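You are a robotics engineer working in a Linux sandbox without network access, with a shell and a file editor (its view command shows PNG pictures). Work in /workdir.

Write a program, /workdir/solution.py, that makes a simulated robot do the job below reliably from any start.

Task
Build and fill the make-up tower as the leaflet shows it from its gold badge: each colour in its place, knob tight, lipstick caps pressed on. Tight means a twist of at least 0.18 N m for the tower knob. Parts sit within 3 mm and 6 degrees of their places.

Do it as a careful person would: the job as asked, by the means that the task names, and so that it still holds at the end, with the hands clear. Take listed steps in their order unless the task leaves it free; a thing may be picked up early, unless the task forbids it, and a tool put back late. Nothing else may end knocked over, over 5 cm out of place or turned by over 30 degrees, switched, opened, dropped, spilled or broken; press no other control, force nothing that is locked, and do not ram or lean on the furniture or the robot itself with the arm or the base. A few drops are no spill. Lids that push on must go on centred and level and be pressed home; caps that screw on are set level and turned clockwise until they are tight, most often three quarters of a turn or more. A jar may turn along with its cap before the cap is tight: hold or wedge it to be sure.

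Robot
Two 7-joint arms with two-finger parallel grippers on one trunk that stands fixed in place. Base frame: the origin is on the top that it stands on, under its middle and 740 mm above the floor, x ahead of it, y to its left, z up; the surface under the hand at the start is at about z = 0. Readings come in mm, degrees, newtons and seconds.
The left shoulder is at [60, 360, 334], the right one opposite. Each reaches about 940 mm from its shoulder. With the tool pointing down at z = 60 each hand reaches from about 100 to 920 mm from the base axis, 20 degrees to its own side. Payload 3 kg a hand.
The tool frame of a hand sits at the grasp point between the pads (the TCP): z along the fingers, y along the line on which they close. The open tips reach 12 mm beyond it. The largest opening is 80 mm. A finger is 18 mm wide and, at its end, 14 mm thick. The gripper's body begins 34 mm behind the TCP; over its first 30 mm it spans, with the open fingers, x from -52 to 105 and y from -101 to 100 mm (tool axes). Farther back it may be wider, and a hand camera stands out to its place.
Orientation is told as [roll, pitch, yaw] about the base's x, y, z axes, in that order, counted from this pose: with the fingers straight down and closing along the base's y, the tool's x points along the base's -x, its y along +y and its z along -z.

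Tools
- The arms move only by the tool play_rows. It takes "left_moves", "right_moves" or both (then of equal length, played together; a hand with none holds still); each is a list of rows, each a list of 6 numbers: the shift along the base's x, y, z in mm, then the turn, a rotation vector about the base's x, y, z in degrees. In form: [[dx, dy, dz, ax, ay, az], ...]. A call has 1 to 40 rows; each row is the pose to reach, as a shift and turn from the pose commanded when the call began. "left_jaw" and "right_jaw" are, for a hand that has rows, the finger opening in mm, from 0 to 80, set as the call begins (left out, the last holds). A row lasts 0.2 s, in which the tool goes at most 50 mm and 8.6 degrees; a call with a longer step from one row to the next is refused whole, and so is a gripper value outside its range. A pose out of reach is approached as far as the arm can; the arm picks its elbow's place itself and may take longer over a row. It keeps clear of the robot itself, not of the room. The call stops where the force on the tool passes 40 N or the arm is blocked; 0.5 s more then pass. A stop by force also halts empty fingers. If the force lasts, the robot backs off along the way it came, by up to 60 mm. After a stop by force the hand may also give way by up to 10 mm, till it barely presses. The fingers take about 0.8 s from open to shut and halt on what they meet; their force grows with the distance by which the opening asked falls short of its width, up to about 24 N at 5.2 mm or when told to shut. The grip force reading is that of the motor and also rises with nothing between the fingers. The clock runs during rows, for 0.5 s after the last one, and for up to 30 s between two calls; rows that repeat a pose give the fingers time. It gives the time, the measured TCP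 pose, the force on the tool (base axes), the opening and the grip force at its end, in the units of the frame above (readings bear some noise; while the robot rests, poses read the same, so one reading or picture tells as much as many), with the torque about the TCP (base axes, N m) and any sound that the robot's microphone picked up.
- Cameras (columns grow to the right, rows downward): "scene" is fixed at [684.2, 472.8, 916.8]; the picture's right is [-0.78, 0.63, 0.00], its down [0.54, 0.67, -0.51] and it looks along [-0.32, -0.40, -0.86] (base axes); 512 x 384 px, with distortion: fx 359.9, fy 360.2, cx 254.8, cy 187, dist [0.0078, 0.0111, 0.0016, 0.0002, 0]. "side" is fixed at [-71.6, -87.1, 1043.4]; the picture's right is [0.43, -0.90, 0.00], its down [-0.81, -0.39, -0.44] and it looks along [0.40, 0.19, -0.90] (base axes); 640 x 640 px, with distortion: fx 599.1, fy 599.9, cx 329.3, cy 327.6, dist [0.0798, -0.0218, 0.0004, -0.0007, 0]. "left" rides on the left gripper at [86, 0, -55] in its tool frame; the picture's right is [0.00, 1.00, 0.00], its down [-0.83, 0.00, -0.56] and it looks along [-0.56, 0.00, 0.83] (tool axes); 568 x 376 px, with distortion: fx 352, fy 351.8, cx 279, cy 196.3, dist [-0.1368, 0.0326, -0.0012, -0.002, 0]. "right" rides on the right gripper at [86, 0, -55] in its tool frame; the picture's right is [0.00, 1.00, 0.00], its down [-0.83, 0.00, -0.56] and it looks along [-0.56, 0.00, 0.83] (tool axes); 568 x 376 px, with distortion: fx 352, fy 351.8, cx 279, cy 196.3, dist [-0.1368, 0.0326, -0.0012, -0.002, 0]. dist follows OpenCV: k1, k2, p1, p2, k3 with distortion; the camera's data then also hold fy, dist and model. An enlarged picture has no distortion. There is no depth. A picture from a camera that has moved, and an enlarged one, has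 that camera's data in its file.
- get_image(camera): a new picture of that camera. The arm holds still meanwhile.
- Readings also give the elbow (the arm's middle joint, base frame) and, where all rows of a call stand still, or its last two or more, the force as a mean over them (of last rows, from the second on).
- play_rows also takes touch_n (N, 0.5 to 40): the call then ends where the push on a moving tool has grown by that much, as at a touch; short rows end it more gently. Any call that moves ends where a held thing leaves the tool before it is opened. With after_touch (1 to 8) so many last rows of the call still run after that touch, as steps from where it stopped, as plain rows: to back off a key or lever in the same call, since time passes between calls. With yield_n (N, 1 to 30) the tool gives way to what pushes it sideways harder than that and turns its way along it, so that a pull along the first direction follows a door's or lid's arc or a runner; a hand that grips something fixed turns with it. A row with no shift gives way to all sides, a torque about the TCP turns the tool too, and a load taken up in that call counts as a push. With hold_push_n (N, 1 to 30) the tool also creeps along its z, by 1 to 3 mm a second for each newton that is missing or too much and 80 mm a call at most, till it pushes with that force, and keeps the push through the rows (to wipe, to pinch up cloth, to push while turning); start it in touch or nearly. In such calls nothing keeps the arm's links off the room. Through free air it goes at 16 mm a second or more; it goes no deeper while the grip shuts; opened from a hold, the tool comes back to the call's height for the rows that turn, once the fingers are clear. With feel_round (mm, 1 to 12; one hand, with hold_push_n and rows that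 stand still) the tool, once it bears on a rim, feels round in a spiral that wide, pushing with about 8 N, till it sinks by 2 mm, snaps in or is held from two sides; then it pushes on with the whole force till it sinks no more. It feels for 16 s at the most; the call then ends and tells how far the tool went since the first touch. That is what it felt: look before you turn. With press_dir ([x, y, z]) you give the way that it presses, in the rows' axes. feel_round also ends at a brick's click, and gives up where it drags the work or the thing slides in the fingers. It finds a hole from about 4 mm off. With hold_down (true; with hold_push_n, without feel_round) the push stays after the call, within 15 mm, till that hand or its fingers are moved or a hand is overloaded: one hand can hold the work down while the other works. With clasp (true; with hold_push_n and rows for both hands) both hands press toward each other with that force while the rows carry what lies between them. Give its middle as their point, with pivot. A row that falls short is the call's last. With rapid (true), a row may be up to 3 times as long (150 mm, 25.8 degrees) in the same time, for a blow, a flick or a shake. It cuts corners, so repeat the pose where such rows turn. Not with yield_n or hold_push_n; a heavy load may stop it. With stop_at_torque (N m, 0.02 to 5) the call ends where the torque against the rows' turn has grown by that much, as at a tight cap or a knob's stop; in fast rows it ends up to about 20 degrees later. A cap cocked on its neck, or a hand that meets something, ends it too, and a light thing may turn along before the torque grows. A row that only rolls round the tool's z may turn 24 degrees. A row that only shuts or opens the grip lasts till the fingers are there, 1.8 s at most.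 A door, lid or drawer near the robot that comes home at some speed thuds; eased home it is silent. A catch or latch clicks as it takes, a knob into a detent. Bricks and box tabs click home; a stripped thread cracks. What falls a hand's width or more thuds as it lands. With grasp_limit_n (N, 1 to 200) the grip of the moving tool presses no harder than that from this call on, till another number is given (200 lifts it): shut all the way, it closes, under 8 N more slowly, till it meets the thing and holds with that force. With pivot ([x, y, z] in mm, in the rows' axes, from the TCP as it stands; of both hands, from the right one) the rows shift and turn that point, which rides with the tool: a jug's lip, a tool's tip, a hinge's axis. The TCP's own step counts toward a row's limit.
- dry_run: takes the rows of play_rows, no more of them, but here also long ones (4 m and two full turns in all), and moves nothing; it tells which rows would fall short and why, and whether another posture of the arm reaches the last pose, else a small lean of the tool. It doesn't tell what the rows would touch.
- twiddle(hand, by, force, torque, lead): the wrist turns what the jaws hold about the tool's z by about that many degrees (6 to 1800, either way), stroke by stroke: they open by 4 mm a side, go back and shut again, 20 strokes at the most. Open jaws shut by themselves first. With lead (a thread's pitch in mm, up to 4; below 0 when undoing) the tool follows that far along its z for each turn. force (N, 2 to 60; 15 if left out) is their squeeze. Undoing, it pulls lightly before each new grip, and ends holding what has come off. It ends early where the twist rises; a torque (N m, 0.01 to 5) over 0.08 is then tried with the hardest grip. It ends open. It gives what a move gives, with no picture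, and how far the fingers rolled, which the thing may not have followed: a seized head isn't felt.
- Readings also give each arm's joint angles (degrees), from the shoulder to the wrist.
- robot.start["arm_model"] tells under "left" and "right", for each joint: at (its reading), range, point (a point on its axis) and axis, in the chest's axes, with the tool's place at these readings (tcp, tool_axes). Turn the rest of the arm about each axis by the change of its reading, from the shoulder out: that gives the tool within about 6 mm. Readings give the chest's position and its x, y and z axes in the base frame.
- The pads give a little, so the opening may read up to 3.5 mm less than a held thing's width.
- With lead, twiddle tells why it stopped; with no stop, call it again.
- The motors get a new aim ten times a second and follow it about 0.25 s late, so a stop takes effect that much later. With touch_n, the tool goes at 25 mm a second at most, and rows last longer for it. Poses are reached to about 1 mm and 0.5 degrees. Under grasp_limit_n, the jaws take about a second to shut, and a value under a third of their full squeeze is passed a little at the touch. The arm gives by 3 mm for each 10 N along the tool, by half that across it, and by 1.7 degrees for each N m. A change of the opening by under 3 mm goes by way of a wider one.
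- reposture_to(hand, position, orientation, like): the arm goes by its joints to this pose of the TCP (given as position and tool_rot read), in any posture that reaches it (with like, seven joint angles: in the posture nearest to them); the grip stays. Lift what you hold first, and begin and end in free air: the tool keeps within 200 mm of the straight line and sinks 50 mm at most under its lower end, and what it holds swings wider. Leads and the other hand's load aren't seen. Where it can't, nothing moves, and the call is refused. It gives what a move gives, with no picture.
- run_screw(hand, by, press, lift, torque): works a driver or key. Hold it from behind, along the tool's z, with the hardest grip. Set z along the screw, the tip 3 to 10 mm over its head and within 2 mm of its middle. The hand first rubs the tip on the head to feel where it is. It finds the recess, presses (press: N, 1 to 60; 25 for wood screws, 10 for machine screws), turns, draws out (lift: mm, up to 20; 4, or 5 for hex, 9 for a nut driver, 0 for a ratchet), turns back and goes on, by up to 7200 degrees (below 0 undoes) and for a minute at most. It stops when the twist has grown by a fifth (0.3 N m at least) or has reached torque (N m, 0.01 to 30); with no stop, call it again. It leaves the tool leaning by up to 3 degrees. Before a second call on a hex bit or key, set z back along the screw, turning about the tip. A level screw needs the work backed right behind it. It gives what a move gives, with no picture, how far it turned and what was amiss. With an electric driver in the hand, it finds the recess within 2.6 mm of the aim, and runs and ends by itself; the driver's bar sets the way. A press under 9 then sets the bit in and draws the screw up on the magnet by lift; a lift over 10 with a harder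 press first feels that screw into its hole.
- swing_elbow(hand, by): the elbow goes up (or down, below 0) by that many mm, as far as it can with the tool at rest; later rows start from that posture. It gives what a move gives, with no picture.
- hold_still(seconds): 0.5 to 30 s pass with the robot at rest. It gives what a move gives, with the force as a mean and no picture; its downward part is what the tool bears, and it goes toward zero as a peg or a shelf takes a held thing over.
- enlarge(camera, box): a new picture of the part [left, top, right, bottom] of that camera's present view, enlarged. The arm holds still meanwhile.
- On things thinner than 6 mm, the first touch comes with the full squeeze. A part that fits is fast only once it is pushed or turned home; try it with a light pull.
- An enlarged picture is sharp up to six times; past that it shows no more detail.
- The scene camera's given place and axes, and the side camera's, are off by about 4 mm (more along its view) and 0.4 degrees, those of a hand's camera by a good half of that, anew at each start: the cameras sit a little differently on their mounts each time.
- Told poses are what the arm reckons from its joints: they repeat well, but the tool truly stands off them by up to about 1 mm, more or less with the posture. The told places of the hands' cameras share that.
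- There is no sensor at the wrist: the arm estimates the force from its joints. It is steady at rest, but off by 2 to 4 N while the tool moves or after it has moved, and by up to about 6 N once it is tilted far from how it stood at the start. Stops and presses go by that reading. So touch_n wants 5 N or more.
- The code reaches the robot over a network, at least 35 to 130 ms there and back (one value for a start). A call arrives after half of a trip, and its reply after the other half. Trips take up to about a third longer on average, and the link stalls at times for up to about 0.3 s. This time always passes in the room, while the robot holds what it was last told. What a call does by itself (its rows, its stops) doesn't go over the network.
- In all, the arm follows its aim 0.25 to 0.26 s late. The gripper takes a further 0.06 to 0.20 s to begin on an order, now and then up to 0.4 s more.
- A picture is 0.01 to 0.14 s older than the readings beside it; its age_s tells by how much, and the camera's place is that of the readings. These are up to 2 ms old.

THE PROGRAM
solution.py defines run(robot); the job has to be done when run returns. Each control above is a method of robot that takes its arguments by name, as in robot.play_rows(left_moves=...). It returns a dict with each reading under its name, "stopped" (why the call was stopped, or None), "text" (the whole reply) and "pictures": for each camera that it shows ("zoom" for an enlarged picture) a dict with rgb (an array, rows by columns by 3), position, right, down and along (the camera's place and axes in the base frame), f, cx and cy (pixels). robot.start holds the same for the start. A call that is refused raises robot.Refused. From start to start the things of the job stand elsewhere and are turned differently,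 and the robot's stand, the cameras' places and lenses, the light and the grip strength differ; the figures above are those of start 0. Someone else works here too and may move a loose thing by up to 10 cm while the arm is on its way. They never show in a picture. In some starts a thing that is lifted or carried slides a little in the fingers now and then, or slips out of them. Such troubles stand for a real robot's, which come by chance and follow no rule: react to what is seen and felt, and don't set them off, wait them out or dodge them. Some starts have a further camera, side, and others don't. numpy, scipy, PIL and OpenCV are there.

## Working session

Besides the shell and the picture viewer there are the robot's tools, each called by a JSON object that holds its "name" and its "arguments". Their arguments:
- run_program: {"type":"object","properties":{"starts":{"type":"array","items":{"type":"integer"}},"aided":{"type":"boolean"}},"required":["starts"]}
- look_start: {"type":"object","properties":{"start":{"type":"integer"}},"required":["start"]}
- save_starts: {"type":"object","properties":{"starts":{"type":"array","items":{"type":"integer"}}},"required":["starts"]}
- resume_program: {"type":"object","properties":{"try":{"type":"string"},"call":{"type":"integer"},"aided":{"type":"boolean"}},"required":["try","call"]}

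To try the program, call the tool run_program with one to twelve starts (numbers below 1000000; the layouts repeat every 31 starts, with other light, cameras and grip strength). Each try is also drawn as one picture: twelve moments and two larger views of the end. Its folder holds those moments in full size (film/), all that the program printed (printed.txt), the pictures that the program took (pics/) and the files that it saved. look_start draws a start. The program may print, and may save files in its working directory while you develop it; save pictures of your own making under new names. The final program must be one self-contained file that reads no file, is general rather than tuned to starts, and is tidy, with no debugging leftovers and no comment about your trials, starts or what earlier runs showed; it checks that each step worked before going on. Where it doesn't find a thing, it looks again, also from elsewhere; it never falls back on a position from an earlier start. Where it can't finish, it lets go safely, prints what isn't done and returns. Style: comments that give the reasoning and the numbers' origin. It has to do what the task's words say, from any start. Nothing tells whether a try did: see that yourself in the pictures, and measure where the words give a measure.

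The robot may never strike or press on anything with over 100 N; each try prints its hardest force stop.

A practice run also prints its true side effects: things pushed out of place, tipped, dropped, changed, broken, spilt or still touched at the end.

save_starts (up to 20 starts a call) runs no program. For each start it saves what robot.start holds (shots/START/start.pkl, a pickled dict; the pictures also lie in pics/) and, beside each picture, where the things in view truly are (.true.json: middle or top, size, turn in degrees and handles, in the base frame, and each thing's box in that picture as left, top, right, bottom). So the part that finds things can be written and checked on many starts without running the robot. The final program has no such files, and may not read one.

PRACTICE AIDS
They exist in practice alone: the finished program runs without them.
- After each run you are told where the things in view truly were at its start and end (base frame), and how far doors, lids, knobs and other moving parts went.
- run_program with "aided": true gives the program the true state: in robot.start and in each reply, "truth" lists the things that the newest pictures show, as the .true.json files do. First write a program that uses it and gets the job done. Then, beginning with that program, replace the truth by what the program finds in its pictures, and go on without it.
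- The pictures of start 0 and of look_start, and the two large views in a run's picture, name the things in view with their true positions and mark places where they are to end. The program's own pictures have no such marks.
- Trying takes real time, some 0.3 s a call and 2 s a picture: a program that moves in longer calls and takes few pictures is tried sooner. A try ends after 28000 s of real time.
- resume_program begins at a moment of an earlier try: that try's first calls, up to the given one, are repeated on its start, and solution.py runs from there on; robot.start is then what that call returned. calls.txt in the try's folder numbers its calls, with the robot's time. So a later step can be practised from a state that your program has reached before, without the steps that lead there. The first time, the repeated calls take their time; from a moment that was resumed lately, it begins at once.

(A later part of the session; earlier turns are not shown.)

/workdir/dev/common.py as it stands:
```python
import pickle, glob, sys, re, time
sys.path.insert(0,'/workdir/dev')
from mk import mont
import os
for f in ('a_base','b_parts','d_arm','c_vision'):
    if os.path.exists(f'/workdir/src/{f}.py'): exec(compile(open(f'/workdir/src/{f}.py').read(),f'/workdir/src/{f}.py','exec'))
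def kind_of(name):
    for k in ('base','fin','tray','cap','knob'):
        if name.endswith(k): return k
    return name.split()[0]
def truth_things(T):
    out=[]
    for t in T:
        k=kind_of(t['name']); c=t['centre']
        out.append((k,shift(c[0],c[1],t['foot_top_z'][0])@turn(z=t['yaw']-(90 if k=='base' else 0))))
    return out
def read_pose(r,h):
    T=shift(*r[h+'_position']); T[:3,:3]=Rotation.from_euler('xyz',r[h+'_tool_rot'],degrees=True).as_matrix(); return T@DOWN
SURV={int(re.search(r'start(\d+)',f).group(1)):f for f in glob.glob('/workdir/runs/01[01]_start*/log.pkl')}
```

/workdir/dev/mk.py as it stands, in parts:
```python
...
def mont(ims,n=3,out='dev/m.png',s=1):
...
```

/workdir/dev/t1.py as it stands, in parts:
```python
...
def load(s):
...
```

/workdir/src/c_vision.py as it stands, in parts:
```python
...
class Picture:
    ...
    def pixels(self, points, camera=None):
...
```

View /workdir/dev/m.png

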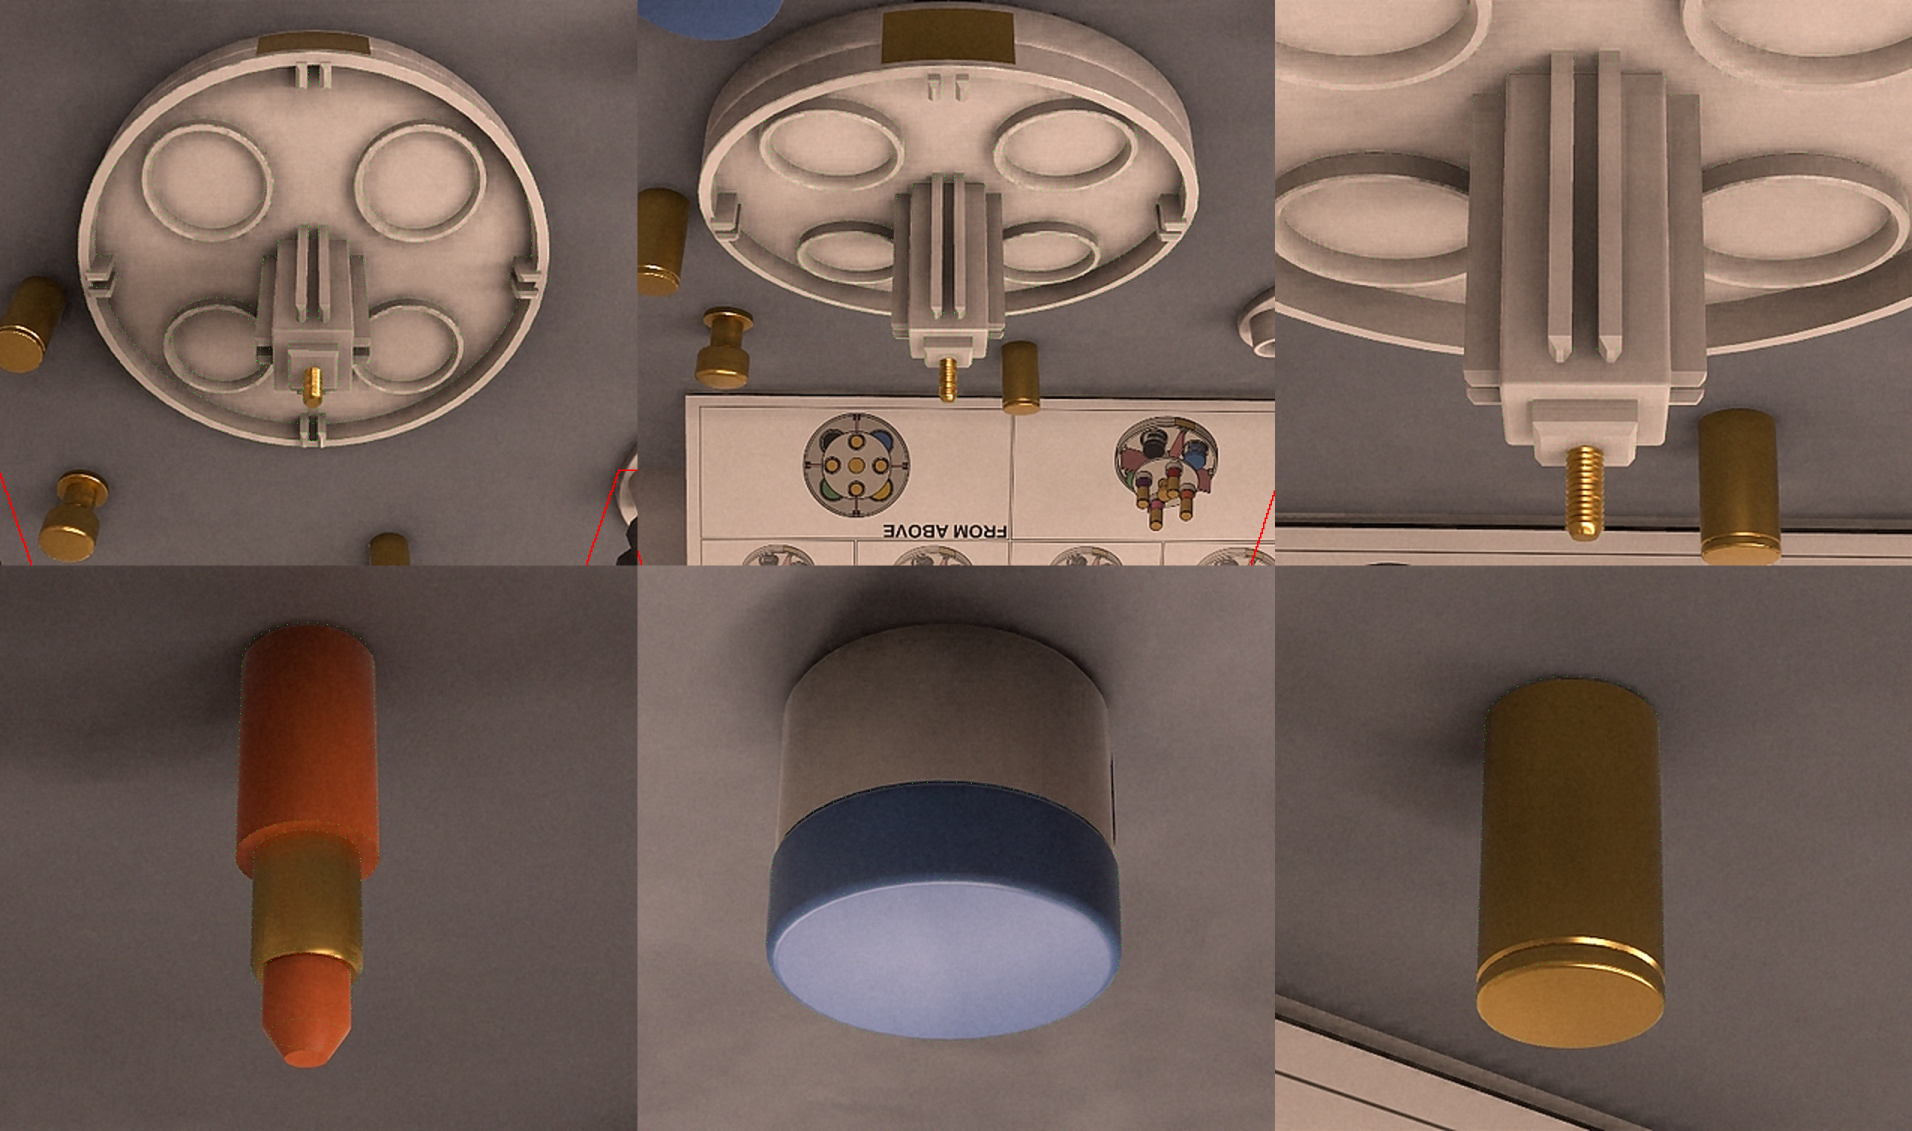

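```bash
cd /workdir; cat > dev/t2.py <<'E'
from t1 import *
P,T=load(23); ims=[]
for i in (2,7,3,8):
    p=P[i]; c=p.pixels(np.array([0,0,90.])); x0=int(np.clip(c[0]-90,0,388)); y0=int(np.clip(c[1]-70,0,226))
    im=cv2.resize((255*(p.rgb[y0:y0+150,x0:x0+180]/255.)**.6).astype(np.uint8),None,fx=4,fy=4,interpolation=cv2.INTER_CUBIC)
    cv2.putText(im,f"v{i} x0 {x0} y0 {y0}",(3,15),0,.5,(255,255,0),1); ims.append(im)
mont(ims,2)
E
python3 dev/t2.py
```

```text
(no output)
```

View /workdir/dev/m.png

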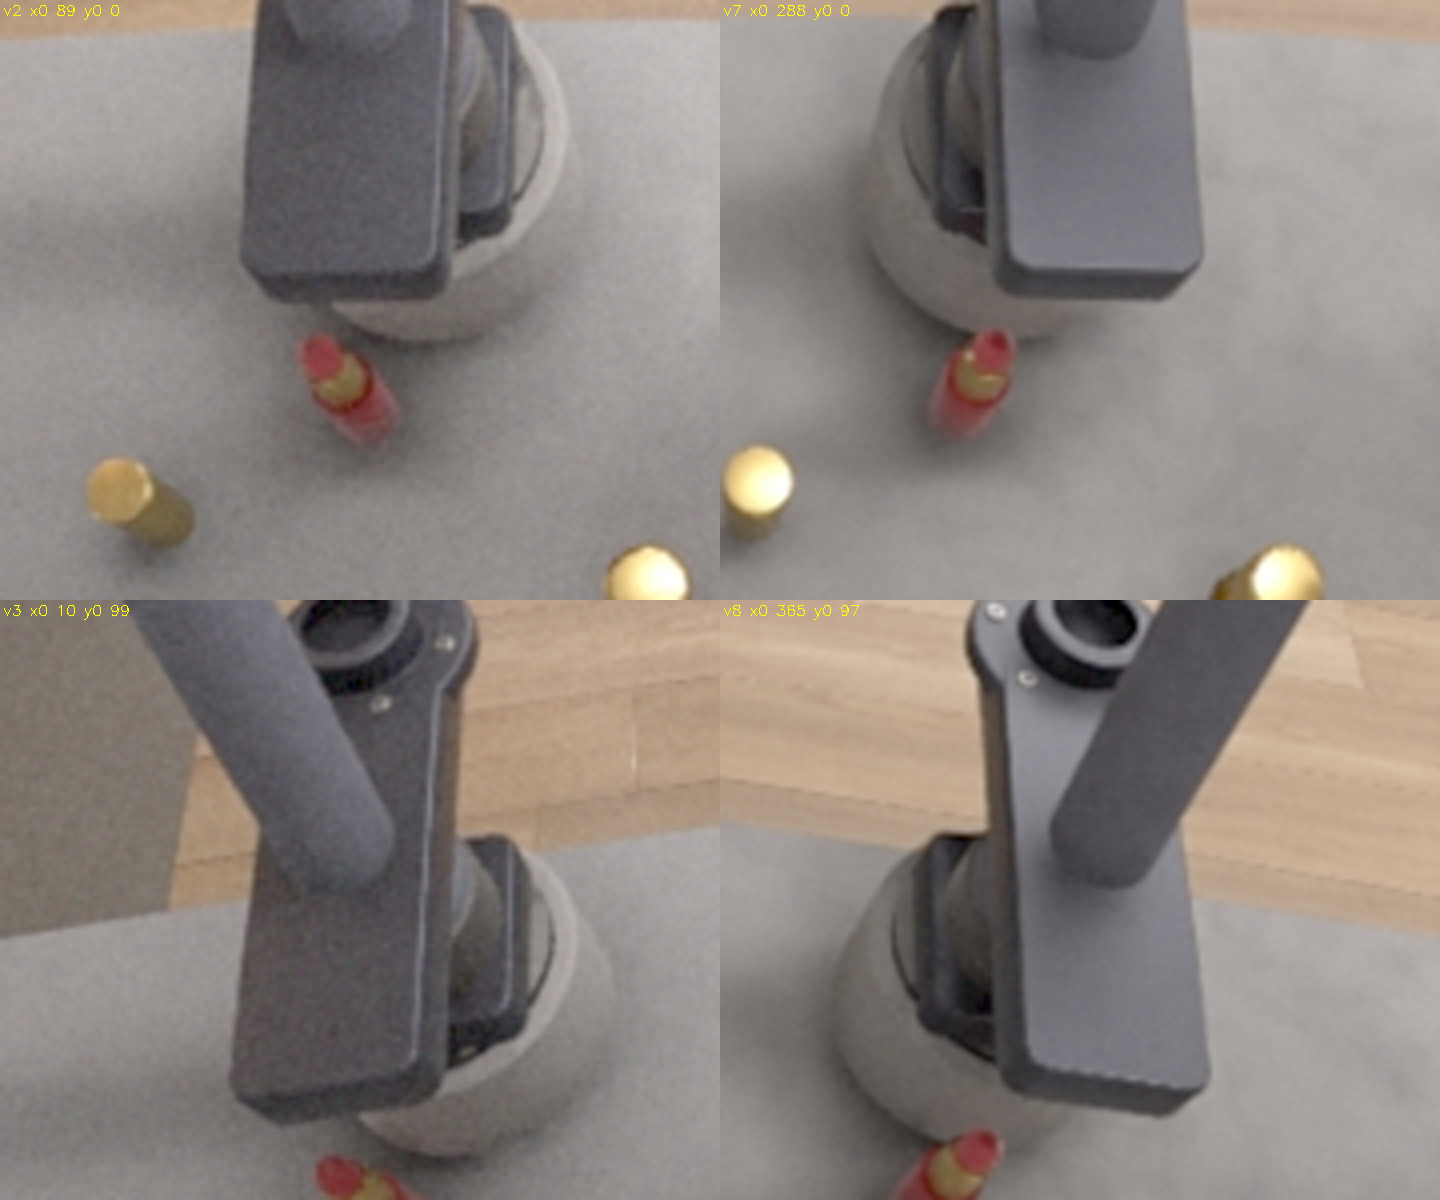

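```bash
cd /workdir; ls; wc -l src/*.py dev/*.py; cat src/a_base.py src/b_parts.py
```

```text
dev
pics
runs
shots
solution.py
src
start0
  160 src/a_base.py
   32 src/b_parts.py
  376 src/c_vision.py
  141 src/d_arm.py
   26 dev/col.py
   19 dev/common.py
   37 dev/k0.py
   14 dev/k1.py
   37 dev/lib0.py
   16 dev/m2.py
   37 dev/m3.py
   18 dev/m4.py
   34 dev/m5.py
   59 dev/meas.py
   16 dev/mk.py
    9 dev/mont.py
   10 dev/ov.py
   15 dev/room.py
   32 dev/survey0.py
   55 dev/t1.py
    7 dev/t2.py
   15 dev/t3.py
 1165 total
"""Builds and fills the make-up tower with two arms and their hand cameras."""
import itertools
from collections import namedtuple

import cv2
import numpy as np
from scipy.ndimage import map_coordinates
from scipy.optimize import least_squares
from scipy.spatial.transform import Rotation

HANDS = ("left", "right")


class Trouble(Exception):
    """A step did not work out; whoever catches it tries again or gives up."""


# ---------------------------------------------------------------- poses and solids
# Poses are 4 x 4 matrices. Lengths are in mm, angles in degrees.

def shift(x=0.0, y=0.0, z=0.0):
    pose = np.eye(4)
    pose[:3, 3] = x, y, z
    return pose


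def turn(x=0.0, y=0.0, z=0.0):
    """The turn by this rotation vector."""
    pose = np.eye(4)
    pose[:3, :3] = Rotation.from_rotvec([x, y, z], degrees=True).as_matrix()
    return pose


def inverse(pose):
    return np.linalg.inv(pose)


def carried(pose, points):
    """The points, given in the pose's frame, in the outer frame."""
    return np.asarray(points, float) @ pose[:3, :3].T + pose[:3, 3]


def difference(start, goal):
    """Shift and rotation vector from start to goal, in the outer axes."""
    spin = Rotation.from_matrix(goal[:3, :3] @ start[:3, :3].T)
    return np.r_[goal[:3, 3] - start[:3, 3], spin.as_rotvec(degrees=True)]


def nudged(pose, change):
    """The counterpart of difference: the pose after that shift and turn."""
    moved = turn(*change[3:]) @ pose
    moved[:3, 3] = pose[:3, 3] + change[:3]
    return moved


def heading(pose):
    return np.degrees(np.arctan2(pose[1, 0], pose[0, 0]))


def slant(pose):
    """The angle between the pose's z and the vertical."""
    return np.degrees(np.arccos(np.clip(pose[2, 2], -1, 1)))


def apart(a, b):
    """The level distance between two poses."""
    return np.linalg.norm(a[:2, 3] - b[:2, 3])


def unit(vectors):
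    return vectors / (np.linalg.norm(vectors, axis=-1, keepdims=True) + 1e-12)


# A box, or a cylinder along its z. A cylinder may have a bore and a rounded upper edge.
Solid = namedtuple("Solid", "pose half paint round bore fillet", defaults=(False, 0.0, 0.0))


def cylinder(radius, low, high, paint=None, x=0.0, y=0.0, bore=0.0, fillet=0.0):
    half = np.array([radius, radius, (high - low) / 2])
    return Solid(shift(x, y, (low + high) / 2), half, paint, True, bore, fillet)


def box(xs, ys, zs, paint=None):
    spans = np.array([xs, ys, zs], float)
    return Solid(shift(*spans.mean(1)), np.abs(spans[:, 1] - spans[:, 0]) / 2, paint)


def placed(pose, solids):
    return [solid._replace(pose=pose @ solid.pose) for solid in solids]


def fourfold(solids):
    return [solid for k in range(4) for solid in placed(turn(z=90 * k), solids)]


def distance(points, solid):
    """From each point to the solid's surface, below zero inside it."""
    local = (points - solid.pose[:3, 3]) @ solid.pose[:3, :3]
    if solid.round:
        radius = np.hypot(local[..., 0], local[..., 1])
        wall = np.maximum(radius - solid.half[0], solid.bore - radius if solid.bore else -np.inf)
        out = np.stack([wall, np.abs(local[..., 2]) - solid.half[2]], -1)
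    else:
        out = np.abs(local) - solid.half
    return np.linalg.norm(np.maximum(out, 0), axis=-1) + np.minimum(out.max(-1), 0)


def clearance(centres, radii, solids, enough=40.0):
    """The least gap between balls (the last but one axis) and solids, up to `enough`."""
    gap = np.full(centres.shape[:-2], enough)
    each = centres.reshape(-1, *centres.shape[-2:])
    low, high = each.min(0) - radii[:, None] - enough, each.max(0) + radii[:, None] + enough
    for solid in solids:
        extent = np.abs(solid.pose[:3, :3]) @ solid.half
        middle = solid.pose[:3, 3]
        near = ((middle + extent > low) & (middle - extent < high)).all(1)
        if near.any():
            gap = np.minimum(gap, (distance(centres[..., near, :], solid) - radii[near]).min(-1))
    return gap


def round_span(start, rays, radius):
    """Where rays enter and leave an endless cylinder about the z axis."""
    square = rays[:, 0] ** 2 + rays[:, 1] ** 2 + 1e-12
    middle = -(rays[:, :2] @ start[:2]) / square
    half = middle ** 2 - (start[:2] @ start[:2] - radius ** 2) / square
    half = np.where(half > 0, np.sqrt(np.abs(half)), -np.inf)
    return middle - half, middle + half


def cast(origin, rays, solids):
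    """For each ray, the number of the first solid that it meets (or -1) and the normal there."""
    depth, which = np.full(len(rays), np.inf), np.full(len(rays), -1)
    normals = np.tile([0.0, 0.0, 1.0], (len(rays), 1))
    for number, solid in enumerate(solids):
        towards = solid.pose[:3, 3] - origin
        along = rays @ towards
        near = np.flatnonzero(towards @ towards - along * np.abs(along) < solid.half @ solid.half)
        if not len(near):
            continue
        start, local = -towards @ solid.pose[:3, :3], rays[near] @ solid.pose[:3, :3] + 1e-12
        enter = (-np.sign(local) * solid.half - start) / local
        leave = (np.sign(local) * solid.half - start) / local
        if solid.round:
            enter[:, 1] = -np.inf
            enter[:, 0], leave[:, 0] = round_span(start, local, solid.half[0])
        face, first, last = enter.argmax(1), enter.max(1), leave.min(1)
        normal = -np.eye(3)[face] * np.sign(local)
        if solid.round:
            inside = np.zeros(len(near), bool)
            if solid.bore:
                opens, closes = round_span(start, local, solid.bore)
                inside = (opens < first) & (first < closes)
                first = np.where(inside, closes, first)
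            outward = unit((start + np.clip(first, 0, 1e4)[:, None] * local) * [1, 1, 0])
            normal = np.where(inside[:, None], -outward, np.where(face[:, None] == 0, outward, normal))
        hit = (0 < first) & (first < last) & (first < depth[near])
        depth[near[hit]], which[near[hit]] = first[hit], number
        normals[near[hit]] = normal[hit] @ solid.pose[:3, :3].T
    return which, normals, depth


# ---------------------------------------------------------------- the things
# Sizes are measured in close pictures. Each thing's frame lies at the middle of its foot.

POTS = ("black", "yellow", "green", "blue")
LIPSTICKS = ("purple", "pink", "orange", "red")
FLOOR, DECK = 14.0, 70.0  # the heights on which the fins and pots, and the tray, come to rest
RING, SOCKET, FIN_MIDDLE = 53.2, 39.8, 48.0  # distances from the tower's axis

SHAPES = {
    "base": [cylinder(83, 0, FLOOR, "white"), cylinder(87, 1.4, 24.2, "white", bore=83),
             box((-13, 13), (-13, 13), (FLOOR, DECK), "white"), box((-8, 8), (-8, 8), (DECK, 74.6), "white"),
             cylinder(3, 74.6, 90, "gold"),
             *fourfold([cylinder(23, FLOOR, 19, "white", RING / 2 ** 0.5, RING / 2 ** 0.5, bore=20.3),
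                        *[box((13, 19), (1.75 * side, 4.75 * side), (FLOOR, 66), "white") for side in (-1, 1)],
                        *[box((76, 83), (1.75 * side, 4.75 * side), (FLOOR, 26), "white") for side in (-1, 1)]])],
    "fin": [box((-34, 34), (-1.5, 1.5), (0, 55), "fin")],
    "tray": [cylinder(56.5, 0, 6, "white", bore=11.9),
             *fourfold([box((8.35, 12), (-12, 12), (0, 6), "white"),
                        cylinder(13.9, 6, 22, "white", SOCKET, bore=10.8)])],
    "knob": [cylinder(12.5, 0, 3.5, "gold"), cylinder(8, 3.5, 18, "gold"), cylinder(13, 18, 36, "gold", fillet=2.5)],
    "cap": [cylinder(10.3, 0, 37, "gold", fillet=0.5)],
    **{colour: [cylinder(19, 0, 21, "white"), cylinder(19.6, 21, 33, colour, fillet=1.5)] for colour in POTS},
    **{colour: [cylinder(10, 0, 34, colour), cylinder(7.5, 34, 52, "gold"), cylinder(6, 52, 62, colour, fillet=4)]
       for colour in LIPSTICKS},
    "black": [cylinder(19, 0, 21, "white"), cylinder(19.6, 21, 32.9, "black", fillet=1.5),
              cylinder(19.6, 32.9, 33, "shine", fillet=1.5)],
    "leaflet": placed(turn(y=-60), [box((0, 297), (-210, 210), (-2, 0), "white")]),
    "fin rack": [box((-20, 20), (-60, 60), (0, 15), "dark wood")],
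    "wooden rack": [box((-95, 95), (-22, 22), (0, 15), "wood")],
}
```

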